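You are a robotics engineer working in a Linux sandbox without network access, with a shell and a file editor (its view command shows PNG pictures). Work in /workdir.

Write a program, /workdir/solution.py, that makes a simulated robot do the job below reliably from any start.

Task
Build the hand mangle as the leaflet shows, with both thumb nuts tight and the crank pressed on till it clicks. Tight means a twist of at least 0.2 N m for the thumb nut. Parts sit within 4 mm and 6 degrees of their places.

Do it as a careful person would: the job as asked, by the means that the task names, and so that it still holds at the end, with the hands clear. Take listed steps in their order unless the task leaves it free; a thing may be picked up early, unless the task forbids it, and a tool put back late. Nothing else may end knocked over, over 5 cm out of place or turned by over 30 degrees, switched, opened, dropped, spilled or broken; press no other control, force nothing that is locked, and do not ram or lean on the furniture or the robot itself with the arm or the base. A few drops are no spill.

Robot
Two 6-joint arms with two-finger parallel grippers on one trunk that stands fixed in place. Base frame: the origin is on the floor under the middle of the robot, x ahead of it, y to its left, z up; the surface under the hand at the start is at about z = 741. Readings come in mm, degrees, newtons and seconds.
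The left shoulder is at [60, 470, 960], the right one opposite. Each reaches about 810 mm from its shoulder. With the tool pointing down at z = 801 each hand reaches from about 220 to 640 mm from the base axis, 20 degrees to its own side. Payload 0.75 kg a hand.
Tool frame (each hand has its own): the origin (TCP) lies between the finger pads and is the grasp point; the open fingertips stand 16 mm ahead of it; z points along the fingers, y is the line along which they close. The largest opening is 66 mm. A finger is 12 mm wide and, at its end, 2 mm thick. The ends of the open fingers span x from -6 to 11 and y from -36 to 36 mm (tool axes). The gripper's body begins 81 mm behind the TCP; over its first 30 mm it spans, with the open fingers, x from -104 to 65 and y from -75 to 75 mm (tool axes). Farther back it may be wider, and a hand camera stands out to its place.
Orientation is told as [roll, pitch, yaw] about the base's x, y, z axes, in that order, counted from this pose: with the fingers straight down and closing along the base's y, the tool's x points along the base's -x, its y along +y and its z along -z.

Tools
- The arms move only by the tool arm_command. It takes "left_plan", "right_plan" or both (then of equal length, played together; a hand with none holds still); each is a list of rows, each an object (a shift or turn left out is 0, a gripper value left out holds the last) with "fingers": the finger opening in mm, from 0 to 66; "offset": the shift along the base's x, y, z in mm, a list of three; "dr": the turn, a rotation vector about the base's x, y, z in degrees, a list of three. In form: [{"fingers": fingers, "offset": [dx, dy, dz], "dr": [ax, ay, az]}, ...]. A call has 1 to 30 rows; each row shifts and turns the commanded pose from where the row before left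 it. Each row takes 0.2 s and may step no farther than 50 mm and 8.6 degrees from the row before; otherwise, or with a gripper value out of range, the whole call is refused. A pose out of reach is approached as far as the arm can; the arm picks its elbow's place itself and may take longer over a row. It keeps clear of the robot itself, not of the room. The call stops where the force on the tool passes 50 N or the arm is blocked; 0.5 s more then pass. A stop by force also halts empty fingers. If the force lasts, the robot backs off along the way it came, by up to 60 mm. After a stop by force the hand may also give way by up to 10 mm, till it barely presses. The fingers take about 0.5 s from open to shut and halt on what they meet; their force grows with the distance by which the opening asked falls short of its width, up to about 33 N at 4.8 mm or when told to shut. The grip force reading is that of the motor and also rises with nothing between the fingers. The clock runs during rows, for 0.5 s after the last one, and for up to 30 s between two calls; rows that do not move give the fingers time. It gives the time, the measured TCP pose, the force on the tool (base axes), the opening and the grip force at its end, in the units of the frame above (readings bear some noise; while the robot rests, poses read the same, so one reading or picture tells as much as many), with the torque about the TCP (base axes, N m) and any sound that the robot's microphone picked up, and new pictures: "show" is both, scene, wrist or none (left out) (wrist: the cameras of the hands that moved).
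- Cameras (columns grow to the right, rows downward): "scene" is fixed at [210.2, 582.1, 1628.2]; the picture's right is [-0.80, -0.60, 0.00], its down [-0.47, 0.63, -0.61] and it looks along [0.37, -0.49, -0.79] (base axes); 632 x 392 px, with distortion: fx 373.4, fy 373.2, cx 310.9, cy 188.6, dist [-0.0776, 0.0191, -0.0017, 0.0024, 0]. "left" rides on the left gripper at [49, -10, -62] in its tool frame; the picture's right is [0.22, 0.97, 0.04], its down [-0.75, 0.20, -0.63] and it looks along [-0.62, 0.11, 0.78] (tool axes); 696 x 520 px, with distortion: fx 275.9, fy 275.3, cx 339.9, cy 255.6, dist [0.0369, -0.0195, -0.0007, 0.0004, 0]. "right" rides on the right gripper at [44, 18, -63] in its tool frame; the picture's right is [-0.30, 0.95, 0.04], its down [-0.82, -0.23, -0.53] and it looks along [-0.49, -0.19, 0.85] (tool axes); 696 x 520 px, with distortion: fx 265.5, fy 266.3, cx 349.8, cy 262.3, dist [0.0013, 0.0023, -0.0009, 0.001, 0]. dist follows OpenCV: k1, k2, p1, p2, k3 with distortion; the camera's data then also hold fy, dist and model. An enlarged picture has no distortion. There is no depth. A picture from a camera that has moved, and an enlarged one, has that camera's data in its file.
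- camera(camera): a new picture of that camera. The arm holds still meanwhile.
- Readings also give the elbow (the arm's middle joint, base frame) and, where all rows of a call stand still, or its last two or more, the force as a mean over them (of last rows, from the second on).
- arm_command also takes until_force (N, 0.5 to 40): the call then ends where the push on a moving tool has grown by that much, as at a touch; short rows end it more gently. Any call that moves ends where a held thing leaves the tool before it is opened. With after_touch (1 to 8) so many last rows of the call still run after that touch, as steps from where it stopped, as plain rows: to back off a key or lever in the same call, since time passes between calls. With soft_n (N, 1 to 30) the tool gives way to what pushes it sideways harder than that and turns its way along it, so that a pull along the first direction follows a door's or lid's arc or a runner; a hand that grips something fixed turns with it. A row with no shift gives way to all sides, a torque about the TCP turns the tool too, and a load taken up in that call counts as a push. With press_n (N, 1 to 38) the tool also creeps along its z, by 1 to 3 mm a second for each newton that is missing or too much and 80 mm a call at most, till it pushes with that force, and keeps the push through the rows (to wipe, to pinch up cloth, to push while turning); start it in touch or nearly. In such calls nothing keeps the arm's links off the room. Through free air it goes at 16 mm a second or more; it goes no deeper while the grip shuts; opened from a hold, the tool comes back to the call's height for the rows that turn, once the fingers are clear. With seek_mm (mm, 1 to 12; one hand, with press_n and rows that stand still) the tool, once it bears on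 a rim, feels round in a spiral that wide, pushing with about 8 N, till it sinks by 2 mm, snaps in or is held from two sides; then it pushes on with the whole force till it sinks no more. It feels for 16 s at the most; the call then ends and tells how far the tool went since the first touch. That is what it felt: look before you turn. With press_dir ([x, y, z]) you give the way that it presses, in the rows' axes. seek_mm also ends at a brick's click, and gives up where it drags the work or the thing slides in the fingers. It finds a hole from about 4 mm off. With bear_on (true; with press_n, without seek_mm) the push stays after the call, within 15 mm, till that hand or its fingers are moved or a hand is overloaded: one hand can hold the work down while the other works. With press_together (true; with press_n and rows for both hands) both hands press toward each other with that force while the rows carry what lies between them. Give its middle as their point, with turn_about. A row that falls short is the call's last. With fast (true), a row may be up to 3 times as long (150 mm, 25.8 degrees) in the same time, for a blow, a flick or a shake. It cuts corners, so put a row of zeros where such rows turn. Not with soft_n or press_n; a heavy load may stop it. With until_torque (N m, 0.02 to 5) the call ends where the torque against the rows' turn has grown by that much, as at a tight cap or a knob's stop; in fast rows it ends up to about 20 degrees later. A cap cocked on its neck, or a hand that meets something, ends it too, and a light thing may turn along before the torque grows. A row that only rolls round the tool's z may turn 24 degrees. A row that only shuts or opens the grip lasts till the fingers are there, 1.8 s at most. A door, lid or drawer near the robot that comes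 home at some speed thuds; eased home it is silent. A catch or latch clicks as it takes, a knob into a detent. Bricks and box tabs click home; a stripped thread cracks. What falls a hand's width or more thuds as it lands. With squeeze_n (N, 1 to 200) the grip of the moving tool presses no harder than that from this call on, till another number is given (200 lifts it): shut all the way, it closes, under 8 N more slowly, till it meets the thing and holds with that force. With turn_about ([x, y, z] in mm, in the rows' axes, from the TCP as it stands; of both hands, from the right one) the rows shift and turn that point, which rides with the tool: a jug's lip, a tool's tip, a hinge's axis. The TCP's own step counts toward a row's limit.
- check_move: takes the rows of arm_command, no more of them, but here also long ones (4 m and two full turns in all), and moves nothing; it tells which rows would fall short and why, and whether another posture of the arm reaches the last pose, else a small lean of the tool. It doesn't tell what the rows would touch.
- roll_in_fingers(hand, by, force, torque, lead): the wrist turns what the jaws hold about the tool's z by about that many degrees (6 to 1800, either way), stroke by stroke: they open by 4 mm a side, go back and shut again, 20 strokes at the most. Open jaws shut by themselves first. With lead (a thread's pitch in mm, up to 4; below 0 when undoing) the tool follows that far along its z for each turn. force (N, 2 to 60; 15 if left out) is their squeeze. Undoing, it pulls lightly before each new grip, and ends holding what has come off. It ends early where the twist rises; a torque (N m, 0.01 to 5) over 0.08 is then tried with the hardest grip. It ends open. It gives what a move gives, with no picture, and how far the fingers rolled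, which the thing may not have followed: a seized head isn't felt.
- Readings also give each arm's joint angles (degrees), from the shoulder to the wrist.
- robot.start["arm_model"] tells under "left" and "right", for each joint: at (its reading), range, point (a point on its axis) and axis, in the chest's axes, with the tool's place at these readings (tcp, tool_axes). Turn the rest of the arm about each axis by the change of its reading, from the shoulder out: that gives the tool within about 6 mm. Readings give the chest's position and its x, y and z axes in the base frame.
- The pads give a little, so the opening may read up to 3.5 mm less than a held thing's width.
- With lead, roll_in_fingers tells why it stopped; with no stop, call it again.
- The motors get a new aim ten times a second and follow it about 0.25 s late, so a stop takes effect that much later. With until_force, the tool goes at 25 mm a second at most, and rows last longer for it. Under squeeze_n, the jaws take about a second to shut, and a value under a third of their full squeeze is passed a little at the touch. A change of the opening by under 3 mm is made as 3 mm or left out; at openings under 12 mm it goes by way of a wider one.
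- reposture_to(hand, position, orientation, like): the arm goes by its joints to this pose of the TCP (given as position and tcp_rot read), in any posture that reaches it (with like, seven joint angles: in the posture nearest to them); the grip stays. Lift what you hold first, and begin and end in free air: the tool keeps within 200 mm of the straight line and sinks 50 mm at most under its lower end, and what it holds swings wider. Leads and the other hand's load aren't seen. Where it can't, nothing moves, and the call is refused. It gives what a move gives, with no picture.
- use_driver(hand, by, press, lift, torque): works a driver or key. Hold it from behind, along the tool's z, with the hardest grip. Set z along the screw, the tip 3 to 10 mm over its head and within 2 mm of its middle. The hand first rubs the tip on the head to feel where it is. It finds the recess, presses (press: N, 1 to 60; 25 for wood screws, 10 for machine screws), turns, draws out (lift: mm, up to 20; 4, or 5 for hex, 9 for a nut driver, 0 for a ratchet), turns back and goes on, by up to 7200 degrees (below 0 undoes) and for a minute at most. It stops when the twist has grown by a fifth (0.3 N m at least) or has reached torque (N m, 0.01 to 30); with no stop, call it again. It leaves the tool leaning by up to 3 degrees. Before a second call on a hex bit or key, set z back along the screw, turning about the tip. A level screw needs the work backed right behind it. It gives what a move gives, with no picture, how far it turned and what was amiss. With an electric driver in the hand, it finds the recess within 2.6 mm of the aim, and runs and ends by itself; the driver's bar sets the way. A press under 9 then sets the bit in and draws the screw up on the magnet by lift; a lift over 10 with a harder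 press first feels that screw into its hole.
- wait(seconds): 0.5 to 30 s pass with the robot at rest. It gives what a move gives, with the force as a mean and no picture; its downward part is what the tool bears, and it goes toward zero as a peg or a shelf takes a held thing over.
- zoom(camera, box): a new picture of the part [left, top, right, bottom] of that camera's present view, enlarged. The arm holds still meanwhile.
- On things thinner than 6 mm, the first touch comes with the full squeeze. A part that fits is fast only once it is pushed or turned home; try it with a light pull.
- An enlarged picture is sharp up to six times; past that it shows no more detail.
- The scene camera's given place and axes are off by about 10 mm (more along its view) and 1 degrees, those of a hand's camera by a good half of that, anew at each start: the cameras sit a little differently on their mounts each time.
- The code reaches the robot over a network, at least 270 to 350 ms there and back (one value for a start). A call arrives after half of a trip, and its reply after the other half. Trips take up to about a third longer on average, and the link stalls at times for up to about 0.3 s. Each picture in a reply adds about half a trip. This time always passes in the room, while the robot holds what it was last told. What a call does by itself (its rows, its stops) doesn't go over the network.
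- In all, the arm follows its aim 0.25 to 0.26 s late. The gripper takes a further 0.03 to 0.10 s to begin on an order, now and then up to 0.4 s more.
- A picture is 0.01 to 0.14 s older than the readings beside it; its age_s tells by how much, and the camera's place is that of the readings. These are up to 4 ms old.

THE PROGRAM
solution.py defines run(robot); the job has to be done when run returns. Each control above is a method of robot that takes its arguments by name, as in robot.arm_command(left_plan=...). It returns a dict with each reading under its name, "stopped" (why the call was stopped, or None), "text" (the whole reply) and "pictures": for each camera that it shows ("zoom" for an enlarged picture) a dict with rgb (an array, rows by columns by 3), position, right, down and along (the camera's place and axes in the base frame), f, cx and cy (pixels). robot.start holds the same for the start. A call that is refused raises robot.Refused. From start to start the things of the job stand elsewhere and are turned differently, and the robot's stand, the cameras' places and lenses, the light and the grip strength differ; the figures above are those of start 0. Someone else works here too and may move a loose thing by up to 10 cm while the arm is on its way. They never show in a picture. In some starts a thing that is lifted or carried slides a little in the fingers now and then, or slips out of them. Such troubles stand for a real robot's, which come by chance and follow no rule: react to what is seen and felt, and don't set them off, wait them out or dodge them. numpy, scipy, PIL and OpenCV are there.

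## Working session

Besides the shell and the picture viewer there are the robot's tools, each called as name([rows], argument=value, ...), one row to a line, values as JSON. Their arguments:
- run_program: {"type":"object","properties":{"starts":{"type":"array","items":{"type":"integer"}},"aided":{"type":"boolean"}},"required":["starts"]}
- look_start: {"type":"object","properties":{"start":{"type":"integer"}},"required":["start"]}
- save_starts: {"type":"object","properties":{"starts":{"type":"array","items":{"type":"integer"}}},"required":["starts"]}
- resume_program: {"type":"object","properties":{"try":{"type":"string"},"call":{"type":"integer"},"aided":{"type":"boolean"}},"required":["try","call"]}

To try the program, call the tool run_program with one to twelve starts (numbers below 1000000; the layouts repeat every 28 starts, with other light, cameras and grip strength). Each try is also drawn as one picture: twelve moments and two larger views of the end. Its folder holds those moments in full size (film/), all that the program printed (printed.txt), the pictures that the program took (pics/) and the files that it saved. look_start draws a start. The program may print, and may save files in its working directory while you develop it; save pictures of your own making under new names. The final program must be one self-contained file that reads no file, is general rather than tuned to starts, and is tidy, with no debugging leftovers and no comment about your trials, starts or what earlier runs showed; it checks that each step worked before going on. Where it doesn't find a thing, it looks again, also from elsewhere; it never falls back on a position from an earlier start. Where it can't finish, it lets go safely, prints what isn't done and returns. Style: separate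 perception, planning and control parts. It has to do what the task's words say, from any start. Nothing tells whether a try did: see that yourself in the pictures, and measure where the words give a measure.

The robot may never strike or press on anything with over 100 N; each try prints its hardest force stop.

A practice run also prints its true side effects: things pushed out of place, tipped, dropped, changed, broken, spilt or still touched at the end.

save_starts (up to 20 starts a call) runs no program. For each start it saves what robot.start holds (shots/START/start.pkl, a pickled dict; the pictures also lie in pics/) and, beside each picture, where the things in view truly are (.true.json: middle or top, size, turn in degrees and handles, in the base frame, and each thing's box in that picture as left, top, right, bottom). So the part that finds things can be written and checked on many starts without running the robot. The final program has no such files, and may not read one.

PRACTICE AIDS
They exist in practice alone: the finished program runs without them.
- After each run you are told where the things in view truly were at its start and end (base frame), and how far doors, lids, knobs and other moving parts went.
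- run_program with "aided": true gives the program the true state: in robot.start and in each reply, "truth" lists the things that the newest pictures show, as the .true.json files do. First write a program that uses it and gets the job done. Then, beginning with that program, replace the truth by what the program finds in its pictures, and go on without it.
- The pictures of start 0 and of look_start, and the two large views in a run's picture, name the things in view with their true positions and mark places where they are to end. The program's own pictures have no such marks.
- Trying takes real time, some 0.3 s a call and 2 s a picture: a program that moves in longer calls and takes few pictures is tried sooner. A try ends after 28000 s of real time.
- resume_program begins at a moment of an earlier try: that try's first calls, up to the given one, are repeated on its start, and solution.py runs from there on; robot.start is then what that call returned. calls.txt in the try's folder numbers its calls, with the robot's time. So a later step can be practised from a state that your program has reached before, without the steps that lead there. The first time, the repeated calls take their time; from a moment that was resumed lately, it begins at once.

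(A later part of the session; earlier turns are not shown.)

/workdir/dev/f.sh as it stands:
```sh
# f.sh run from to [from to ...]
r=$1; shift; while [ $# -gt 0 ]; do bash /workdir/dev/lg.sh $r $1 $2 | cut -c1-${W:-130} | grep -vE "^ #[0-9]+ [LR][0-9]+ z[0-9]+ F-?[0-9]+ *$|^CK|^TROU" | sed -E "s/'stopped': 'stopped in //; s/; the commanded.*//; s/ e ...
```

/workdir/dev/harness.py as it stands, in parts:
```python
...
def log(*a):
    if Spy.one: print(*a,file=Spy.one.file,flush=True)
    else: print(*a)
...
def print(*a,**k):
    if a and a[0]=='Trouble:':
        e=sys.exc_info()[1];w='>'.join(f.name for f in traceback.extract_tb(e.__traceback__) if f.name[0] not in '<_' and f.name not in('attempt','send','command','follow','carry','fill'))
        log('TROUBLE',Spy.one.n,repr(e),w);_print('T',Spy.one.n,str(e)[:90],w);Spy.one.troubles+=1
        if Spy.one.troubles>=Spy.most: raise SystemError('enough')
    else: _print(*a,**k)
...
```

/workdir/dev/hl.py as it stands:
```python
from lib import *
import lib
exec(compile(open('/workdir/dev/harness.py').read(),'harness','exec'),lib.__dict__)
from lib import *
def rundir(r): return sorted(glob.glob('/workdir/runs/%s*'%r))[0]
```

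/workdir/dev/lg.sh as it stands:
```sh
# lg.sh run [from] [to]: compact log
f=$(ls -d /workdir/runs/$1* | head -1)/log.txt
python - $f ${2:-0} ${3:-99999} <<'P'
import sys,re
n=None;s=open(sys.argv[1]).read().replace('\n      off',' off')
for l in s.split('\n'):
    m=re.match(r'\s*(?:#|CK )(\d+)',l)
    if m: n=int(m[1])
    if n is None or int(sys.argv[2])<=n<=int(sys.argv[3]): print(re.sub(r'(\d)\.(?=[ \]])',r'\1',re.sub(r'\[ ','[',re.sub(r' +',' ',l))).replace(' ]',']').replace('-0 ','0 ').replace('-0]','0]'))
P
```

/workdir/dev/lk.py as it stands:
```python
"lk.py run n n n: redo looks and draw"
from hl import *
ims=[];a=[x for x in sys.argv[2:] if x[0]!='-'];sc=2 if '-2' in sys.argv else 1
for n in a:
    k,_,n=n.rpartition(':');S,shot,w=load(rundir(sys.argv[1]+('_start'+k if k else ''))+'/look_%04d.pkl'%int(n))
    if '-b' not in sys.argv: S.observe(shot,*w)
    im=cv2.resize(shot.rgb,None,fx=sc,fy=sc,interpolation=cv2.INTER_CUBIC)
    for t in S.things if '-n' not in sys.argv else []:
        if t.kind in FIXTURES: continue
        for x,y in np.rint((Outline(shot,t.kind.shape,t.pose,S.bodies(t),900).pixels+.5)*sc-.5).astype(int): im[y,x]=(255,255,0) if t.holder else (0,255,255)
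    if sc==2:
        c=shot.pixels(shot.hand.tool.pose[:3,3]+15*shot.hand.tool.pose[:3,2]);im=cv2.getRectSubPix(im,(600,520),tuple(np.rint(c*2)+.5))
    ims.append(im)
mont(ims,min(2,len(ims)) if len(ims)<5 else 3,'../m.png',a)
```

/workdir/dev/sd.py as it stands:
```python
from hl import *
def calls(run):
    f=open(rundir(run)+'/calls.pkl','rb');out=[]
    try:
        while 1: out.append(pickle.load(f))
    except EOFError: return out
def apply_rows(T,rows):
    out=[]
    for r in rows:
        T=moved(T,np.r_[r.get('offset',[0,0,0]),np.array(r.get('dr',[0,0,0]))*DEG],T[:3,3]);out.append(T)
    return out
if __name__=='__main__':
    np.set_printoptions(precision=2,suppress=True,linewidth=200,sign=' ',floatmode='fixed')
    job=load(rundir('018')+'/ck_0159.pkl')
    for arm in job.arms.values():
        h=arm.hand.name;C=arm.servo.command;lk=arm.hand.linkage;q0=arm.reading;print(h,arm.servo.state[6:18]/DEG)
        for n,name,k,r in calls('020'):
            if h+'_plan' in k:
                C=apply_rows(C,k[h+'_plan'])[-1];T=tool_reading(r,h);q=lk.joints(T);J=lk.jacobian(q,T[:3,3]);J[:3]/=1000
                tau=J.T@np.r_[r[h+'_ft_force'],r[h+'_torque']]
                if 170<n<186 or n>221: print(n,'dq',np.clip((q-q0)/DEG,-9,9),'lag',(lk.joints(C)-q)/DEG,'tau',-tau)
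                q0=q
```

```bash
cd /workdir/dev; for s in 0 1 3 4 5 7 13; do echo "== $s"; cut -c1-170 ../runs/041_start$s/printed.txt | grep -v "^calls"; done; bash f.sh 041_start7 676 702
```

```text
== 0
T 840 the right camera doesn't show the crank in its place hang>swing>look
T 880 the right camera doesn't show the crank in its place hang>swing>reach_for>look
T 919 the right camera doesn't show the crank in its place hang>swing>reach_for>look
T 958 the right camera doesn't show the crank in its place hang>swing>reach_for>look
[]
== 1
T 41 the left camera doesn't show the beech bearing in its place make_room>lay_out>pick>reach_for>look
T 213 stopped in row 4 (right hand): the arm was blocked; the commanded pose is now the measured hand_over>travel
T 336 the right camera doesn't show the beech bearing in its place pick>reach_for>look
T 376 the right camera doesn't show the beech bearing in its place pick>reach_for>look
T 468 stopped in row 5 (left hand): the held thing left the tool; the commanded pose is now the  pick>glide>push
T 703 the right camera doesn't show the pressure spring in its place pick>reach_for>look
SystemError('enough') [('harness', 3050), ('script', 3060), ('build', 2886), ('attempt', 2877), ('print', 3025)] if Spy.one.troubles>=Spy.most: raise SystemError('enough'
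["a pressure spring isn't in its place", "a pressure spring isn't in its place", "a top bar isn't in its place"]
== 3
T 42 the fingers are held up on their way round the drip pan make_room>lay_out>pick>reach_for
T 80 the right camera doesn't show the black bearing in its place make_room>lay_out>pick>reach_for>look
T 321 the right camera doesn't show the beech bearing in its place pick>reach_for>look
T 363 the right camera doesn't show the beech bearing in its place pick>reach_for>look
T 404 the right camera doesn't show the beech bearing in its place pick>reach_for>look
T 445 the right camera doesn't show the beech bearing in its place pick>reach_for>look
SystemError('enough') [('harness', 3050), ('script', 3060), ('build', 2886), ('attempt', 2877), ('print', 3025)] if Spy.one.troubles>=Spy.most: raise SystemError('enough'
["a beech bearing isn't in its place", "a long axle roller isn't in its place", "a red bearing isn't in its place"]
== 4
T 67 stopped in row 11 (left hand): the held thing left the tool; the commanded pose is now the make_room>slide_base>push_together
T 124 stopped in row 13 (left hand): the held thing left the tool; the commanded pose is now the make_room>slide_base>push_together
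T 280 stopped in row 9 (right hand): the held thing left the tool; the commanded pose is now the put>bring_over>travel
T 328 the fingers close to 32 mm on the beech bearing pick>grip
T 337 the fingers close to 32 mm on the beech bearing pick>grip
T 348 the fingers close to 32 mm on the beech bearing pick>grip
SystemError('enough') [('harness', 3050), ('script', 3060), ('build', 2886), ('attempt', 2877), ('print', 3025)] if Spy.one.troubles>=Spy.most: raise SystemError('enough'
["a beech bearing isn't in its place", "a beech bearing isn't in its place", "a long axle roller isn't in its place"]
== 5
T 927 no hand can turn the crank hang>plan_swing
T 927 no hand can turn the crank hang>plan_swing
T 927 no hand can turn the crank hang>plan_swing
T 927 no hand can turn the crank hang>plan_swing
T 941 the left camera doesn't show the base in its place put>bring_over>look
[]
== 7
T 330 the long axle roller doesn't go into its place put
T 700 the top bar doesn't go into its place put
T 916 a pose is out of reach of the left arm tighten>screw_down>push>line
T 1097 stopped in row 10 (right hand): the held thing left the tool; the commanded pose is now th pick>reach_for>travel
T 1191 the crank doesn't go into its place put
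T 1195 the right camera doesn't show the base in its place put>bring_over>look
SystemError('enough') [('harness', 3050), ('script', 3060), ('build', 2886), ('attempt', 2877), ('print', 3025)] if Spy.one.troubles>=Spy.most: raise SystemError('enough'
["a crank isn't in its place", "a feed shelf isn't in its place"]
== 13
T 303 the long axle roller doesn't go into its place put
T 318 the long axle roller doesn't go into its place put
T 517 stopped in row 4 (right hand): the held thing left the tool; the commanded pose is now the pick>glide>push
T 1015 stopped in row 5 (right hand): the force on the tool passed its limit at 50 N (the reading pick>reach_for>travel
["a square post isn't in its place"]
 #676 L5 z966 F0 offR 0.1,-0.7,2.6
 #677 base 78/148 | bar* 84/328 | short 86/69 | black 84/59
 miss 1.1 h -13.5 -0.1,-0.1,-0.0
 #678 L2 z958 F3 off -0.7,-1.3,3.3
 #679 L2 z954 F10 off 1.4,-1.5,10.0 r1.2
 #680 base 83/117 | bar* 86/342 | short 81/95 | black 85/55
 arrived False h 11.6 [0.9 1.9 11.6 0.4 -1.1 0]
 #681 L7 z960 F0 offR 0.6,0.1,-0.9
 #682 base 83/140 | bar* 83/321 d0.4,1.5 | short 84/71 | black 84/61
 miss 3.5 h -18.6 0.2,-0.2,0.0 r1.4
 #683 L5 z959 F-2 offR -0.5,-0.7,-2.1
 #684 base 85/141 | bar* 89/312 d1.3,0.4 | short 85/73 | black 86/57
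 miss 0.9 h -18.6 -0.3,-0.6,-0.0
 #685 L2 z954 F2 off -0.2,-1.4,6.6
 #686 base 85/141 | bar* 92/318 d1.1,0.8 | short 85/77 | black 89/70
 arrived False h 13.6 [0.6 1.5 13.7 0.6 -1.4 0]
 #687 L7 z961 F0 offR 0.5,1.6,0.3
 #688 base 83/146 | bar* 91/319 | short 85/75 | black 88/58
 miss 1.8 h -15.0 0.9,1.3,0.0
 #689 L2 z952 F3 off 1.1,-0.5,1.6
 #690 L2 z949 F12 off 1.6,-1.0,11.7 r1.4
 #691 base 81/135 | bar* 82/322 d0.9,2.1 | short 79/103 | black 90/55
 arrived False h 7.8 [0.5 2.1 7.8 1.1 1 0.2]
 #692 L7 z957 F2 offR 0.5,2.1,2.2
 #693 base 85/136 | bar* 88/324 d0.3,1.2 | short 85/73 | black 86/64
 miss 4.0 h -19.5 0.9,2.3,0.1 r1.4
 #694 L5 z956 F0 offR 1.5,-0.7,1.1
 #695 base 82/137 | bar* 86/325 | short 85/71 | black 87/69
 miss 2.3 h -20.4 1.7,-0.3,0.0
 #696 L5 z955 F0 offR -0.7,0.2,0.5
 #697 base 83/136 | bar* 88/328 | short 81/74 | black 88/65
 miss 1.1 h -20.6 -0.4,0.3,-0.0
 #698 L2 z954 F7 off 1.7,-0.5,9.6 r0.9
 #699 base 76/126 | bar* 86/323 | short 85/83 | black 88/54
 arrived False h 14.2 [-0.5 2.3 14.2 0.7 -0.8 0.6]
 arrived False h 14.2 [-0.5 2.3 14.2 0.7 -0.8 0.6]
 #700 L5 z993 F-5 off -0.4,-0.2,0.2
 #701 base 84/140 | bar* 80/327
PUT bar left pinch (25, 0, 7) skew [0 0] lean 43/43 from [499.8 56 973.7] to [499.7 57.1 919.4] seat t1247
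 #702 base 83/133 | bar* 82/328
```

```bash
cd /workdir/dev; W=170 bash f.sh 041_start7 1060 1098 1135 1196
```

```text
 #1060 R1 z963 F-1 off 2.3,-1.1,0.3
 #1061 R1 z963 F2 w27.3 
 #1062 R15 z963 F0 {'until_torque': 0.3} 
 #1063 R1 z963 F-4 w45.1 
 #1065 base 76/266 | nut 68/179 | short 80/60 | bar 77/225 | red 72/97 | black 80/171 | washer 78/65 | spring 90/40
 #1066 R1 z961 F2 off 1.6,1.1,-1.4
 #1067 R1 z961 F1 w27.1 
 #1068 R15 z961 F0 {'until_torque': 0.3} 
 #1069 R1 z960 F3 w45.1 
 #1071 base 77/268 | nut 69>70/181 | short 74/58 | bar 81/232 | red 72/93 | black 80/171 | washer 84/65 | spring 89/44
 #1072 R1 z962 F3 off 0.2,-0.9,-0.2
 #1073 R1 z961 F1 w27.1 
 #1074 R15 z962 F0 {'until_torque': 0.3} 
 #1075 R1 z962 F-3 w45.1 
 #1077 base 77/265 | nut 70>69/176 d1.1,0.1 | short 75/59 | bar 84/228 | red 73/109 | black 81/168 | washer 84/62 | spring 85/47
 #1078 R1 z962 F-3 off 1.7,-1.1,0.1
 #1079 R1 z961 F0 w27.1 
 #1080 R15 z962 F-1 {'until_torque': 0.3} 
 #1081 R1 z961 F-3 w45.1 
 #1083 base 76/266 | nut 68/181 | short 73/61 | bar 83/230 | red 71/100 | black 81/169 | washer 82/60 | spring 87/47
 #1084 R1 z961 F2 off -1.2,-0.3,-0.1
 #1085 R1 z961 F-1 w27.1 
 #1086 R15 z961 F0 {'until_torque': 0.3} 
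 #1087 R1 z960 F3 w45.1 
 #1089 base 78/261 | nut 70/178 | short 73/58 | bar 81/233 | red 73/100 | black 82/167 | washer 84/68 | spring 82/50
 #1090 R1 z961 F-3 off 0.6,-0.7,-0.4
 #1091 R1 z961 F1 w27.1 
 #1092 R15 z963 F-1 {'until_torque': 0.3} {row 3 (right hand): the torque grew by the amount asked
 #1093 R1 z961 F7 {'until_torque': 0.6} 
 #1094 R1 z961 F8 {'until_torque': 0.6} 
 #1095 R1 z961 F3 w45.1 
PICK crank right pinch (18, 0, -35) skew [0 0] lean 20/75 from [644.3 -348.9 764.3] to [432.2 -66.1 824.7] seat t2026
 #1096 R1 z961 F2 w27.3 
 #1097 R13 z893 F2 {row 10 (right hand): the held thing left the tool

 #1135 R1 z1101 F1 w14.1 
 #1137 crank 76/285 d2.8,2.8 
 #1138 R4 z800 F-4 off -0.7,-0.4,-0.2
 #1139 crank 74>76/374 d1.4,1.2 
 #1140 R5 z776 F2 off 0.8,-0.9,2.2
 #1141 R1 z776 F2 w6.6 
 #1142 R5 z813 F-5 off 1.6,-0.9,4.3 r0.8
 #1143 crank* 69/290 d1.0,1.3 
PUT crank right pinch (18, 0, -28) skew [0 0] lean 19/74 from [648.2 -360.6 801.5] to [481.4 -131.6 824.5] seat t2122
 #1145 crank* 75/290 
 #1147 crank* 75/291 | post 60/37 d1.7,0.7 | short 27/121 | bar 49/270 | black 27/131 | washer 61/127 d0.5,0.9 | nut 28/118 | spring 42/74
 #1149 crank* 76>75/290 | post 18/23 | short 44/79 | bar 56/49 d1.4,0.2 | red 14/111 | black 26/261 | spring 51/99 d3.0,0.2
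 #1150 R6 z854 F2 offR 0.5,-0.6,0.1
 #1151 crank* 73>74/289 | post 27/37 | short 37/102 | bar 58/61 d0.8,0.2 | red 26/103 | black 26/310 | spring 55/110
 miss 1.7 h 3.8 1.4,-0.2,0.1
 #1152 R5 z855 F2 offR 0.1,-0.3,0.7
 #1153 crank* 73/291 | post 21/29 | short 43/106 | bar 63/64 | red 23/104 | black 29/294 | spring 55/108
 miss 1.1 h 3.9 0.5,0.0,0.9
 #1154 R2 z854 F1 off -0.7,-0.5,-0.1
 #1155 R3 z854 F1 off -0.1,0.1,-0.3
 #1156 R1 z854 F4 off 0.1,-2.6,-0.9
 #1157 R2 z854 F5 {'press_n': 11, 'seek_mm': 4, 'press_dir': [0.27973779339563004, 0.9600764378617734, 2.021866233182093e-05]} {'the right tool went since the first touch
 #1158 crank* 88/135 | post 56/47 d5.3,2.8 | short 32/172 | bar 57/79 | black 30/200 | spring 42/108
 #1159 R13 z857 F2 offR -11.6,22.4,2.8 r3.3
 #1160 crank* 74/292 | post 26/28 | short 26/228 | bar 61/158 d2.5,0.2 | red 29/82 | black 27/270 | spring 43/96
 miss 16.8 h -13.5 -15.8,4.3,3.1 r3.4
 #1161 R5 z858 F3 offR -8.6,17.2,3.0 r2.6
 #1162 base 2/60 | crank* 75>76/292 | post 36/101 | short 23/219 | bar 64/129 | red 27/80 | black 25/282 | spring 50/102 d2.6,0.2
 miss 15.3 h -10.2 -14.5,3.9,2.6 r2.9
 #1163 R6 z857 F2 offR -5.3,10.4,2.1 r1.7
 #1164 crank* 75/291 | post 36/32 | short 23/191 | bar 50/103 | red 16/110 | black 22/323 | spring 47/103
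 miss 8.6 h -4.8 -7.6,2.4,2.9 r2.2
 #1165 R2 z856 F3 off -1.7,1.9,1.2
 #1166 R2 z855 F2 off -0.7,0.3,-0.4
 #1167 R2 z852 F2 {'press_n': 14, 'seek_mm': 4, 'press_dir': [0.27918537751177114, 0.960237223083345, 1.9717951249494496e-05]} {'the right tool went since the first touch
 #1168 crank* 99/21 | post 46/23 | short 57/267 d7.2,3.3 | bar 43/63 | red 31/101 | black 35/294 | spring 24/66
 #1169 R18 z859 F2 offR -4.1,8.8,4.8 r1.7
 #1170 crank* 77/294 | post 52/83 d0.6,1.1 | short 21/195 | bar 56/102 d2.4,0.4 | red 20/66 | black 23/307 | spring 46/109
 miss 9.1 h -6.8 -7.2,2.1,4.9 r1.8
 #1171 R7 z856 F1 offR 1.1,0.2,1.6
 #1172 crank* 74>75/292 | post 46/75 | short 21/86 | bar 52/58 d1.4,0.2 | red 19/67 | black 21/269 | spring 49/90
 miss 2.6 h 4.1 1.9,-0.4,1.8
 #1173 R5 z856 F2 offR 0.1,0.6,1.4
 #1174 crank* 76/293 | post 46/44 | short 19/107 | bar 43/64 | red 18/100 | black 23/318 | spring 43/95
 miss 1.5 h 2.9 0.2,0.1,1.4
 #1175 R2 z854 F2 off -1.3,0.5,-0.6
 #1176 R3 z854 F2 off -1.5,-0.2,-0.4
 #1177 R1 z854 F3 off -1.2,-0.6,-1.0
 #1178 R2 z853 F4 {'press_n': 18, 'seek_mm': 4, 'press_dir': [0.23083040474456432, 0.9729939999823579, 1.561389564198924e-05]} {'the right tool went since the first touch
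 #1179 crank* 79>80/118 | post 30/35 | short 50/153 d7.0,0.2 | bar 46/62 | black 32/257 | spring 31/81
 #1180 R18 z858 F1 offR -13.3,19.1,3.9 r2.8
 #1181 crank* 74>75/294 | post 34/83 | short 28/231 | bar 47/137 | red 34/118 | beech 15/35 | black 30/284 | spring 34/120
 miss 17.1 h -12.5 -16.2,3.3,4.0 r2.9
 #1182 R6 z855 F2 offR -8.3,12.4,1.0 r1.9
 #1183 crank* 76>77/292 | post 34/59 | short 30/199 | bar 42/114 | red 39/110 | beech 11/31 | black 32/362 | spring 32/94
 miss 10.4 h -7.2 -10.1,2.2,1.2 r2.1
 #1184 R7 z855 F3 offR -0.8,1.7,0.4
 #1185 crank* 75/294 | post 61/32 d3.9,0.2 | short 40/106 | bar 41/66 | red 39/101 | black 26/336 | spring 34/102
 miss 4.0 h 1.2 -3.5,1.0,0.8
 #1186 R2 z855 F1 off -0.2,-0.4,0.4
 #1187 R3 z856 F2 off -0.4,0.5,1.0
 #1188 R1 z856 F2 off -0.6,-0.1,1.5
 #1189 R2 z854 F2 {'press_n': 23, 'seek_mm': 4, 'press_dir': [0.2228976426855171, 0.9748418541303957, 1.7912402788709444e-05]} 
 #1190 crank* 91/22 | post 34/22 | short 45/324 | bar 62/100 d4.4,0.5 | red 42/48 | black 28/291 | spring 33/78
 arrived False h -84.1 [-84.1 -2.3 -0.7 -0.2 -0.1 -0.5]
 #1191 R13 z852 F-7 off -1.6,0.3,-1.7
 #1192 crank* 76/294 | post 34/67 | short 36/83 | bar 33/77 | red 35/138 | beech 6/20 | black 30/331 | spring 36/83
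PUT crank right pinch (18, 0, -28) skew [0 0] lean 74/74 from [494.7 -181.3 823] to [503.5 -141.7 824.6] seat t2252
 #1193 crank* 76/293 | post 30/32 | short 44/63 | bar 33/74 | red 34/179 | beech 6/20 | black 29/328 | spring 40/41
 #1195 base 33>29/150 | crank* 78/294 | long 44/153 | red 37/179 | beech 30/79 | black 36/273
```

```bash
cd /workdir/dev; for s in 0 5 13; do grep -n -A3 "^PICK crank" ../runs/041_start$s/log.txt | cut -c1-150 | head -4; done; grep -h -A0 "seated" ../runs/041_start5/log.txt | tail -2; W=150 bash f.sh 041_start5 905 927 | grep -v miss | cut -c1-110
```

```text
1193:PICK crank right pinch (18, 0, -28) skew [ 0. 12.] lean 22/82 from [ 627.8 -376.3  753.4] to [ 449.2 -129.5  817.9] seat t1554
1194-  #801 R1 z978 F0 w24.8   
1195-  #802 R19 z844 F1    
1196-  #803 crank 83/297 d2.2,0.8 
1301:PICK crank right pinch (47, 0, -57.5) skew [0. 0.] lean 13/62 from [ 600.5 -291.5  762. ] to [440.2 -93.1 819.9] seat t1686
1302-  #881 R1 z957 F2 w33.1   
1303-  #882 R17 z837 F2    
1304-  #883 crank 78>79/268 d2.9,2.9 
1504:PICK crank right pinch (18, 0, -28) skew [0. 0.] lean 2/67 from [ 485.4 -480.6  754. ] to [449.7 -81.6 820.2] seat t1873
1505-  #1014 R1 z956 F1 w27.2   
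1506-  #1015 R13 z968 F-2   {'stopped': 'stopped in row 5 (right hand): the force on the tool passed its limit at 50 N (the readings are from after th
1507-TROUBLE 1015 Lost('stopped in row 5 (right hand): the force on the tool passed its limit at 50 N (the readings are from after the stop); the comm
--
   seated [ 1.1  0.3 -0.2  0.4  0.7  0.2]
 #905 R6 z874 F2 offR 0.1,0.8,0.8
 #906 crank* 83/149 d0.3,1.1 | black 38/50
 #907 R5 z873 F1 offR -0.8,-0.2,0.2
 #908 crank* 80/149 | black 42/55
 #909 R2 z873 F2 off 0.7,-0.2,0.3
 #910 R3 z873 F3 off 5.1,-8.3,0.6 r2.0
 #911 R2 z872 F3 {'press_n': 14, 'seek_mm': 4, 'press_dir': [0.08699197184610515, 0.9962090012740273, -0.00015
 #912 crank* 36>86/94 d5.7,13.4 | long 49/32 | black 33/107 | spring 30/33
 #913 R13 z876 F1 offR -0.1,-1.1,3.3
 #914 crank* 27>77/177 d3.7,11.0 | post 31/27 | bar 58/31 d1.4,0.1 | black 41/27 | spring 28/38
 #915 R8 z874 F4 offR 0.5,0.7,2.5 r1.1
 #916 crank* 79>80/154 | black 48/43
 #917 R5 z871 F2 offR -1.4,1.8,-0.4
 #918 crank* 81/153 | black 37/48 | spring 41/21
 #919 R2 z871 F2 off 2.1,-2.2,-0.2
 #920 R2 z871 F2 off 1.6,-1.2,-0.6
 #921 R1 z872 F2 off 1.6,-1.2,-0.1
 #922 R2 z871 F2 {'press_n': 18, 'seek_mm': 4, 'press_dir': [0.08874393858775907, 0.9960544599342266, -0.00016
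 #923 base 0/74 | crank* 79>85/58 | long 23/45 | bar 42/81 | red 3/49 | beech 1/107 | black 25/131 | nut 13/27
 arrived True h -51.3 [-52.1 10.8 -3.1 -5.3 -3.1 4]
 #925 R1 z872 F-5 w24.6 
 #926 R6 z900 F-4 off 1.1,-0.2,2.7
 #927 base 33/178 | crank 88/46 d1.7,2.3 | post 49/24 | long 18/112 | short 46/96 | bar 62/133 d6.1,0.3 | red 
 seated [-60.3 -7.4 0.8 144.5 2.7 2.8]
```

```bash
cd /workdir/dev; W=150 bash f.sh 041_start1 205 213; for s in 0 1 3 4 5 7 13; do grep -A14 "^PICK post" ../runs/041_start$s/log.txt | grep -A2 " w13" | grep -E "off|F" | grep -v " w13" | tr -s ' ' | tr '\n' ' '; echo; done; for s in 0 1 5 7 13; do echo "s$s"; awk '/^PUT (long|short).* seat/{p=1;print substr($0,1,14)} /^(CK|PICK)/{p=0} p&&/arrived/{print}' ../runs/041_start$s/log.txt | uniq | tr -s ' ' | sed 's/arrived //' | tr '\n' ';' | cut -c1-900; echo; done
```

```text
 #206 post 91/333 d1.3,3.5 | post 94/268 d0.9,1.8 | red 87/255
 #207 R3 z842 F4 off -0.0,-0.8,-0.3
 #208 post 88/346 d0.4,1.0 | post 92/239 | red 88/199
 #209 R5 z839 F5 off -1.1,2.0,-0.2
 #210 R1 z839 F4 w13.3 
 #211 R6 z871 F-14 off -4.0,-2.3,-15.5 r1.4
 #212 post* 89/211 d0.7,4.9 | post 14/235
HANDOVER post right (0, 0, 100) (0, 0, 160)
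 #213 R30 z860 F-1 {row 4 (right hand): the arm was blocked

 #125 R6 z954 F-7   off -1.3,-1.8,1.4  #155 R6 z940 F-6   off 1.4,0.2,2.1 
 #211 R6 z871 F-14   off -4.0,-2.3,-15.5 r1.4  #272 R6 z926 F-6   off -1.0,-0.2,1.0 
 #222 R6 z892 F-6   off 1.3,0.4,0.9  #248 R7 z935 F-4   off 1.8,0.5,2.8 
 #227 R6 z903 F-6   off -0.3,-0.3,2.9  #253 R6 z931 F-5   off 1.3,1.2,0.6 
 #124 R6 z966 F-5   off -0.3,0.5,-0.1  #162 R6 z937 F-6   off -0.5,-1.6,1.7 
 #160 R6 z902 F-8   off -0.2,-0.7,1.3  #199 R6 z941 F-5   off 2.0,0.7,-0.1 
 #131 R6 z968 F-5   off 0.4,0.5,2.8  #173 R6 z935 F-5   off 0.8,0.5,0.7 
s0
PUT long left ; True h 0.4 [1.1 1.2 0.4 0.6 0.2 0.2];PUT short left; False h 2.7 [1.5 1.5 2.6 0.7 1.4 0.2]; False h 2.5 [-0.9 -0.2 2.5 0.9 1.6 -0.3]; True h 0.6 [ 4.8 2.4 0.6 -0.1 0.6 0.1];

s1
PUT long left ; True h 1.2 [ 2.4 1.2 1.2 0.5 -0.3 -0. ];PUT short left; True h 0.9 [1.9 1.6 0.9 0.1 0.1 0.2];

s5
PUT long left ; True h 0.9 [ 0.8 1.6 0.9 0.1 -0. -0.1];PUT short left; True h 0.3 [0.2 0.8 0.3 0.4 0.4 0. ];

s7
PUT long left ; False h 3.7 [-0.2 0.8 3.7 0.8 -0.9 -0.2]; False h 4.0 [-0.5 -1.1 4. 0.7 -0.8 0.6]; False h 3.5 [ 3.1 2.4 3.6 0.3 -0.6 -0.4]; False h 2.7 [-3.2 -4.5 2.6 1.1 -0.1 -0.9];PUT long left ; True h 1.8 [ 0.4 0.5 1.8 0.4 0.5 -0.3];PUT short left; True h 0.7 [-1.2 1.4 0.7 0.5 0.3 0.1];

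s13
PUT long left ; False h 2.0 [-2.2 1.2 2. 0.8 1.5 0.1]; False h 1.7 [-1.6 1.3 1.8 0.5 1.5 0.1]; False h 1.9 [-1.7 1.2 2. 0.9 1.5 0.1]; False h 1.7 [-1.4 1.3 1.8 0.7 1.5 0.1];PUT long left ; False h 2.3 [-2.5 -0. 2.4 0.4 1.5 -0. ]; False h 2.3 [-1.2 1.5 2.3 0.2 1.5 0.3]; False h 2.3 [ 0.1 -0.5 2.3 1.2 1.4 -0.8]; False h 2.3 [1.1 2.1 2.2 0.5 1.3 0. ];PUT long left ; False h 2.4 [-0.5 1. 2.4 0.7 1.4 -0. ]; False h 2.3 [-0.9 -0.4 2.4 0.8 1.2 -0.7]; True h -0.3 [ 2.8 2.1 -0.4 -0.3 0.2 0.1];PUT short left; True h 0.5 [-0.7 1.7 0.5 0.3 0.3 -0. ];
```

```bash
cd /workdir; cat src/d_estimate.py | sed -n 1,118p; grep -n "^def \|^class \|    def " src/c_vision.py src/b1_robot.py src/a_geom.py | cut -d: -f3- | tr -s ' ' | tr '\n' ';' | cut -c1-3000; sed -n '/^def fit_pose/,$p' src/c_vision.py
```

```text
# =============================================================================
# Perception: one joint estimate of the arms, the cameras and the things
# =============================================================================

def twist_map(T, pivot):
    """The matrix that turns a twist in a pose's own axes into one about the pivot."""
    R = T[:3, :3]
    return np.block([[R, np.cross(R.T, pivot - T[:3, 3]).T], [np.zeros((3, 3)), R]])


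def errors(shifts=0.0, turns=0.0):
    """Six standard errors, from mm and degrees."""
    return np.r_[np.broadcast_to(shifts, 3), DEG * np.broadcast_to(turns, 3)]


class Frame:
    """An uncertain pose, held relative to a parent frame."""

    def __init__(self, parent, local):
        self.parent, self.local = parent, local
        self.index = None

    @property
    def pose(self):
        return self.local if self.parent is None else self.parent.pose @ self.local

    def lever(self, pivot):
        return twist_map(self.pose, pivot)

    def correct(self, error):
        self.local = self.local @ pose(error[:3], rotation_matrix(error[3:]))


class Joints(Frame):
    """The end of an arm, uncertain by the offsets of its joints' readings; the parent is the shoulder's stand."""

    def __init__(self, parent, linkage, reading):
        super().__init__(parent, None)
        self.linkage, self.reading, self.offsets = linkage, reading, np.zeros(6)

    @property
    def footing(self):
        """The true pose of the frame in which the arm is read."""
        return self.parent.pose @ shift(*-self.linkage.shoulder)

    @property
    def pose(self):
        return self.footing @ self.linkage.tool(self.reading + self.offsets)

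    def lever(self, pivot):
        return self.linkage.jacobian(self.reading + self.offsets, pivot)

    def correct(self, error):
        self.offsets = self.offsets + error


class Estimate:
    """A tree of frames with one covariance: an error-state Kalman filter."""

    def __init__(self):
        self.frames, self.doubts, self.covariance = [], np.zeros(0), np.zeros((0, 0))

    def add(self, frame, doubt):
        frame.index = slice(6 * len(self.frames), 6 * len(self.frames) + 6)
        self.frames.append(frame)
        self.covariance = block_diag(self.covariance, np.diag(doubt ** 2))
        self.doubts = np.r_[self.doubts, doubt]
        return frame

    def restart(self):
        """Forgets all evidence, but keeps the poses."""
        self.covariance = np.diag(self.doubts ** 2)

    def _lever(self, frame, viewer, pivot):
        """How the state moves a frame against a viewer, as a twist about the pivot."""
        lever = np.zeros((6, len(self.covariance)))
        for sign, link in ((1, frame), (-1, viewer)):
            while link is not None:
                lever[:, link.index] += sign * link.lever(pivot)
                link = link.parent
        return lever

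    def freedom(self, frame, viewer, pivot):
        """Columns of twists, each one standard error large, by which a frame may lie off as the viewer sees it."""
        lever = self._lever(frame, viewer, pivot)
        return np.linalg.cholesky(lever @ self.covariance @ lever.T + np.diag(errors(0.3, 0.2) ** 2))

    def absorb(self, frame, viewer, fit, floor):
        """Takes in a fit of a frame as seen from the viewer; floor is its least error."""
        lever = self._lever(frame, viewer, fit.pivot)
        surprise = fit.information @ twist_between(frame.pose, fit.pose, fit.pivot) + fit.gradient
        spread = lever @ self.covariance @ lever.T + np.diag(floor ** 2)
        gain = self.covariance @ lever.T @ np.linalg.inv(np.eye(6) + fit.information @ spread)
        self.covariance = self.covariance - gain @ fit.information @ lever @ self.covariance
        self.covariance = (self.covariance + self.covariance.T) / 2
        for other, error in zip(self.frames, (gain @ surprise).reshape(-1, 6)):
            other.correct(error)

    def fade(self, frame, keep, doubt):
        """Keeps a share of what is known of a frame's own error, and makes the rest up to the doubt."""
        self.covariance[frame.index] *= keep
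        self.covariance[:, frame.index] *= keep
        self.covariance[frame.index, frame.index] += (1 - keep ** 2) * np.diag(doubt ** 2)

    def loosen(self, shares, pivot, basis):
        """Allows for frames having moved together, each by its share of these twists about the pivot."""
        own = np.zeros((len(self.covariance), basis.shape[1]))
        for frame, share in shares.items():
            own[frame.index] = share * np.linalg.solve(frame.lever(pivot), basis)
        self.covariance += own @ own.T

    def hand_over(self, frame, parent):
        """From now on the frame moves with another parent."""
        T = frame.pose
        change = np.eye(len(self.covariance))
        change[frame.index] = np.linalg.solve(frame.lever(T[:3, 3]), self._lever(frame, parent, T[:3, 3]))
        self.covariance = change @ self.covariance @ change.T
        frame.parent, frame.local = parent, inverse(parent.pose) @ T
class Picture:; def __init__(self, data, camera, screens=()):; def eye(self):; def local(self, points):; def pixels(self, points):; def scale(self, point):; def rays(self, pixels):; def on_level(self, pixels, z):; def shows(self, points, screens=()):; def sample(self, image, pixels):; def smooth(self, low=(0, 0), high=(None, None)):; def _gradient(self, *box):; def faint(self):; def edges(self, *box):; def mask(self, solids=()):;class Outline:; def __init__(self, picture, shape, T, screens=(), most=500):; def __len__(self):; def jacobian(self, pivot):; def _box(self, pixels, margin):; def match(self, twists, pivot, spread):; def nearby_edges(self, reach):;class Fit:; def placed(self, T):;def freedom(pivot, shifts=(0, 0, 0), turns=(0, 0, 0), about=None, axes=None):;def search_pose(pictures, shape, T, pivot, basis, screens=()):;def refine_pose(pictures, shape, T,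 expected, pivot, basis, screens=(), reaches=(6, 3)):;def fit_pose(pictures, shape, expected, pivot, basis, screens=(), tries=2):;def spins(axis, angles):;class Linkage:; def __init__(self, shoulder):; def chain(self, q):; def tool(self, q):; def jacobian(self, q, pivot):; def joints(self, tool):; def weights(self, q):; def burden(self, q, mass):; def slack(cls, q):;class Gripper:; def __init__(self, camera):; def _section(depth):; def balls(self, opening):; def fingers(self, opening, margin):; def outline(opening):; def solids(self, opening):;def leaning(x, y, z, bearing, tilt, roll=0):;class Trouble(Exception):;class Lost(Trouble):;def unit(v):;def wrap(angle, period=2 * np.pi):;def pose(position=(0, 0, 0), rotation=None):;def shift(x=0.0, y=0.0, z=0.0):;def rotation_matrix(vector):;def rotation_vector(matrix):;def turn(axis, angle, about=(0, 0, 0)):;def inverse(T):;def apply(T, points):;def upright(x, y, z, yaw=0.0):;def yaw_of(T):;def angle_between(a, b):;def moved(T, twist, pivot):;def twist_between(A, B, pivot):;def blend(A, B, share):;def across(axis):;def corners(low, high):;class Solid:; def __init__(self, vertices, planes=None):; def placed(self, T):; def ball(self):; def box(self):; def distance(self, points):; def hides(self, points, eye, margin):;class Shape:; def __init__(self):; def path(self, points, weight=1.0, closed=False):; def rectangle(self, centre, half_x, half_y, weight=1.0):; def circle(self, centre, axis, radius, weight=1.0):; def body(self, vertices):; def block(self, low, high):; def box(self, low, high, top=1.0, sides=1.0, foot=1.0):; def rod(self, a, b, radius, end_radius=None, sides=1.0, ends=(1.0, 1.0), solid=True):; def _sample(cls, lines):; def _fixed_samples(self):; def vertices(self):; def middle(self):; def radius(self):; def core(self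):; def skin(self):; def edges(self, eye):; def placed(self, T):;
def fit_pose(pictures, shape, expected, pivot, basis, screens=(), tries=2):
    """The best fit of a shape near its expected pose."""
    starts = [expected] + (search_pose(pictures, shape, expected, pivot, basis, screens)[:tries] if tries else [])
    fits = [refine_pose(pictures, shape, T, expected, pivot, basis, screens) for T in starts]
    to_state = np.linalg.pinv(basis, 1e-6)
    return max(fits, key=lambda fit: fit.match - 0.003 * norm(to_state @ twist_between(expected, fit.pose, pivot)) ** 2)
```

```bash
cd /workdir/dev; python lk.py 041 1:208 1:212 >/dev/null; python - <<'E'
from sd import *
C={n:r for n,name,k,r in calls('041_start1') if r.get('truth')}
for n in (208,212):
    print(n,[(x['name'],x.get('centre') or x.get('top'),x.get('yaw')) for x in C[n]['truth'] if any(s in x['name'] for s in('post','board','tray','washer'))])
E
```

```text
208 [('square post', [673.0, -230.0, 839.0], 86.0), ('thick washer', [444.0, -313.0, 751.0], 67.0), ('square post', [659.0, -294.0, 839.0], 69.0)]
212 [('square post', [670.0, -232.0, 872.0], 87.0), ('thick washer', [450.0, -315.0, 763.0], 68.0), ('square post', [656.0, -296.0, 868.0], 70.0)]
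```

View /workdir/m.png

```text
The path /workdir/m.png does not exist. Please provide a valid path.
```

```bash
cd /workdir/dev; python lk.py 041 1:208 2>&1 | tail -3; cat > mm.py <<'E'
import re,sys,glob,numpy as np
for d in sorted(glob.glob('/workdir/runs/%s_*'%sys.argv[1])):
    on=0;R=[]
    for l in open(d+'/log.txt'):
        if l.startswith('PUT'): on=' seat ' in l
        if l.startswith('PICK'): on=0
        m=re.findall(r'(\w+\*?) (?:\d+>)*(\d+)/(\d+)',l) if on and l.startswith('  #') else []
        m=[(int(a),int(b)) for n,a,b in m if '*' not in n]
        if m: m=np.array(m);R.append((round(m[:,0]@m[:,1]/m[:,1].sum()),int(m[:,1].sum()),int(l.split()[0][1:])))
    print(d[-7:],len(R),' '.join('%d/%d#%d'%r for r in sorted(R) if r[0]<62)[:420])
E
python mm.py 041; grep -h "seek_mm" ../runs/0{39,40,41}*/log.txt | sed -E "s/'press_dir[^}]*//" | cut -c1-230; for s in 0 13; do grep -E "seated|SWING" ../runs/041_start$s/log.txt | tail -6| cut -c1-70|grep -B1 -m2 SWING; done
```

```text
  #0 post 88/346 d0.4,1.0  | post 92/239 | red 88/199
_start0 162 42/592#958 43/590#919 44/509#840 44/594#880 58/639#830
_start1 81 61/220#559
start13 206 
_start3 37 
_start4 20 
_start5 162 19/585#923 34/185#942 35/172#912 35/1228#927 38/50#906 38/69#918 39/123#914 42/55#908 47/378#941 48/41#904 48/43#916 56/233#902
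_start7 236 27/728#1174 28/862#1164 30/645#1172 32/622#1149 32/737#1193 32/799#1192 32/862#1170 32/973#1162 33/969#1183 33/1008#1181 34/743#1185 35/723#1151 35/862#1160 36/834#1195 37/705#1153 38/588#1179 38/606#1158 40/863#1190 41/878#1147 42/814#1168 51/768#916
  #898 R2 z853 F2  {'press_n': 11, 'seek_mm': 4, } {'stopped': 'stopped in row 2 (right hand): it sank and bears again, or is held from two sides; the commanded pose is now the measured one', 'the right tool went since the first t
  #821 R2 z843 F0  {'press_n': 11, 'seek_mm': 4, } {'stopped': 'stopped in row 2 (right hand): it sank and bears again, or is held from two sides; the commanded pose is now the measured one', 'the right tool went since the first t
  #901 R2 z870 F2  {'press_n': 11, 'seek_mm': 4, } {'stopped': 'stopped in row 2 (right hand): it sank and bears again, or is held from two sides; the commanded pose is now the measured one', 'the right tool went since the first t
  #911 R2 z872 F3  {'press_n': 14, 'seek_mm': 4, } {'stopped': 'stopped in row 2 (right hand): it sank and bears again, or is held from two sides; the commanded pose is now the measured one', 'the right tool went since the first t
  #922 R2 z871 F2  {'press_n': 18, 'seek_mm': 4, } {'stopped': 'stopped in row 2 (right hand): it sank and bears again, or is held from two sides; the commanded pose is now the measured one', 'the right tool went since the first t
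  #1157 R2 z854 F5  {'press_n': 11, 'seek_mm': 4, } {'the right tool went since the first touch': [17.2, 24.9, 0.1]} 
  #1167 R2 z852 F2  {'press_n': 14, 'seek_mm': 4, } {'the right tool went since the first touch': [1.4, 1.7, -0.6]} 
  #1178 R2 z853 F4  {'press_n': 18, 'seek_mm': 4, } {'the right tool went since the first touch': [20.8, 34.5, 0.0]} 
  #1189 R2 z854 F2  {'press_n': 23, 'seek_mm': 4, }  
   seated [ -2.5  -8.6   2.5 178.3   0.1  -0.4]
SWING right (47, 0, -57.5) 178 by -119
SWING right (47, 0, -57.5) 56 by -56
   seated [ -3.7  -2.2   2.2 179.   -1.1  -0.6]
SWING right (47, 0, -57.5) 179 by -134
SWING right (47, 0, -57.5) 38 by -25
```

```bash
cd /workdir; sed -n '/^class Linkage/,/^class Gripper/p;/^def leaning/,$p' src/b1_robot.py; sed -n 1,45p src/a_geom.py
```

```text
class Linkage:
    """An arm's kinematics, with the elbow up and the wrist bent one way; all methods take arrays of postures."""

    UPPER_ARM = np.array([59.5, 0.0, 300.0])
    FOREARM = 300.0
    HAND = 199.75
    LOW = np.array([-130, -95, 21, -165, 9, -168]) * DEG
    HIGH = np.array([130, 68, 160, 165, 121, 168]) * DEG
    SPARE = np.array([5, 4, 11, 8, 7, 7]) * DEG
    STRENGTH = 11.0

    def __init__(self, shoulder):
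        self.shoulder = np.asarray(shoulder, float)

    def chain(self, q):
        """The joints' axes, a point on each axis, and the tool's pose."""
        waist = spins(2, q[..., 0])
        elbow = self.shoulder + waist @ spins(1, q[..., 1]) @ self.UPPER_ARM
        forearm = waist @ spins(1, q[..., 1] + q[..., 2]) @ spins(2, q[..., 3])
        wrist = elbow + self.FOREARM * forearm[..., 2]
        tool = np.zeros(q.shape[:-1] + (4, 4))
        tool[..., :3, :3] = forearm @ spins(1, q[..., 4]) @ spins(2, q[..., 5])
        tool[..., :3, 3] = wrist + self.HAND * tool[..., :3, 2]
        tool[..., 3, 3] = 1
        shoulder = np.broadcast_to(self.shoulder, elbow.shape)
        axes = [waist[..., 2], waist[..., 1], waist[..., 1], forearm[..., 2], forearm[..., 1], tool[..., :3, 2]]
        return np.stack(axes, -2), np.stack([shoulder, shoulder, elbow, wrist, wrist, wrist], -2), tool

    def tool(self, q):
        return self.chain(q)[2]

    def jacobian(self, q, pivot):
        axes, points, _ = self.chain(q)
        return np.c_[np.cross(axes, pivot - points), axes].T

    def joints(self, tool):
        """The posture for a tool pose; out of reach the elbow comes out straight, which is beyond its limit."""
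        wrist = tool[..., :3, 3] - self.HAND * tool[..., :3, 2] - self.shoulder
        upper, crook = norm(self.UPPER_ARM), np.arctan2(self.UPPER_ARM[0], self.UPPER_ARM[2])
        cosine = ((wrist ** 2).sum(-1) - upper ** 2 - self.FOREARM ** 2) / (2 * upper * self.FOREARM)
        bend = np.arccos(np.clip(cosine, -1, 1))
        waist = np.arctan2(wrist[..., 1], wrist[..., 0])
        lean = (np.arctan2(norm(wrist[..., :2], axis=-1), wrist[..., 2])
                - np.arctan2(self.FOREARM * np.sin(bend), upper + self.FOREARM * np.cos(bend)))
        R = spins(1, -lean - bend) @ spins(2, -waist) @ tool[..., :3, :3]
        return np.stack([waist, lean - crook, bend + crook, np.arctan2(R[..., 1, 2], R[..., 0, 2]),
                         np.arccos(np.clip(R[..., 2, 2], -1, 1)), np.arctan2(R[..., 2, 1], -R[..., 2, 0])], -1)

    def weights(self, q):
        """The torque on each joint, in N m, from the arm's own weight and from a kilogram at the tool."""
        axes, points, tool = self.chain(q)
        shoulder, elbow, wrist = (points[..., number, :] for number in (1, 2, 3))
        masses = [(0.8, (shoulder + elbow) / 2, 2), (0.7, 0.4 * elbow + 0.6 * wrist, 3),
                  (0.7, tool[..., :3, :] @ (-10, 0, -115, 1), 6), (1.0, tool[..., :3, 3], 6)]
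        *own, load = [-9.81e-3 * mass * np.cross(axes, centre[..., None, :] - points)[..., 2] * (np.arange(6) < bearers)
                      for mass, centre, bearers in masses]
        return sum(own), load

    def burden(self, q, mass):
        """Above 1 the shoulder can hold and lower a load, but not lift it."""
        own, load = self.weights(q)
        return (own + mass * load)[..., 1] / self.STRENGTH

    @classmethod
    def slack(cls, q):
        """Above 0 a posture can be taken; above 1 it leaves room for corrections."""
        return (np.minimum(q - cls.LOW, cls.HIGH - q) / cls.SPARE).min(-1)


class Gripper:
def leaning(x, y, z, bearing, tilt, roll=0):
    """A tool pose with the fingers tilted from straight down toward a bearing (degrees)."""
    return shift(x, y, z) @ turn(Z, bearing * DEG) @ turn(Y, -tilt * DEG) @ pose(rotation=DOWNWARD) @ turn(Z, roll * DEG)
import itertools
from collections import Counter
from copy import copy
from dataclasses import dataclass, replace
from functools import cached_property, lru_cache

import cv2
import numpy as np
from scipy.linalg import block_diag
from scipy.spatial import ConvexHull
from scipy.spatial.transform import Rotation


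class Trouble(Exception):
    """A step didn't work as planned."""


class Lost(Trouble):
    """Something isn't where it was seen."""


# =============================================================================
# Geometry (mm and radians; a pose is a 4 x 4 matrix)
# =============================================================================

DEG = np.pi / 180
X, Y, Z = np.eye(3)
norm = np.linalg.norm


def unit(v):
    v = np.asarray(v, float)
    return v / np.maximum(norm(v, axis=-1, keepdims=True), 1e-12)


def wrap(angle, period=2 * np.pi):
    return (angle + period / 2) % period - period / 2


def pose(position=(0, 0, 0), rotation=None):
    T = np.eye(4)
    T[:3, 3] = position
    if rotation is not None:
        T[:3, :3] = rotation
    return T
```

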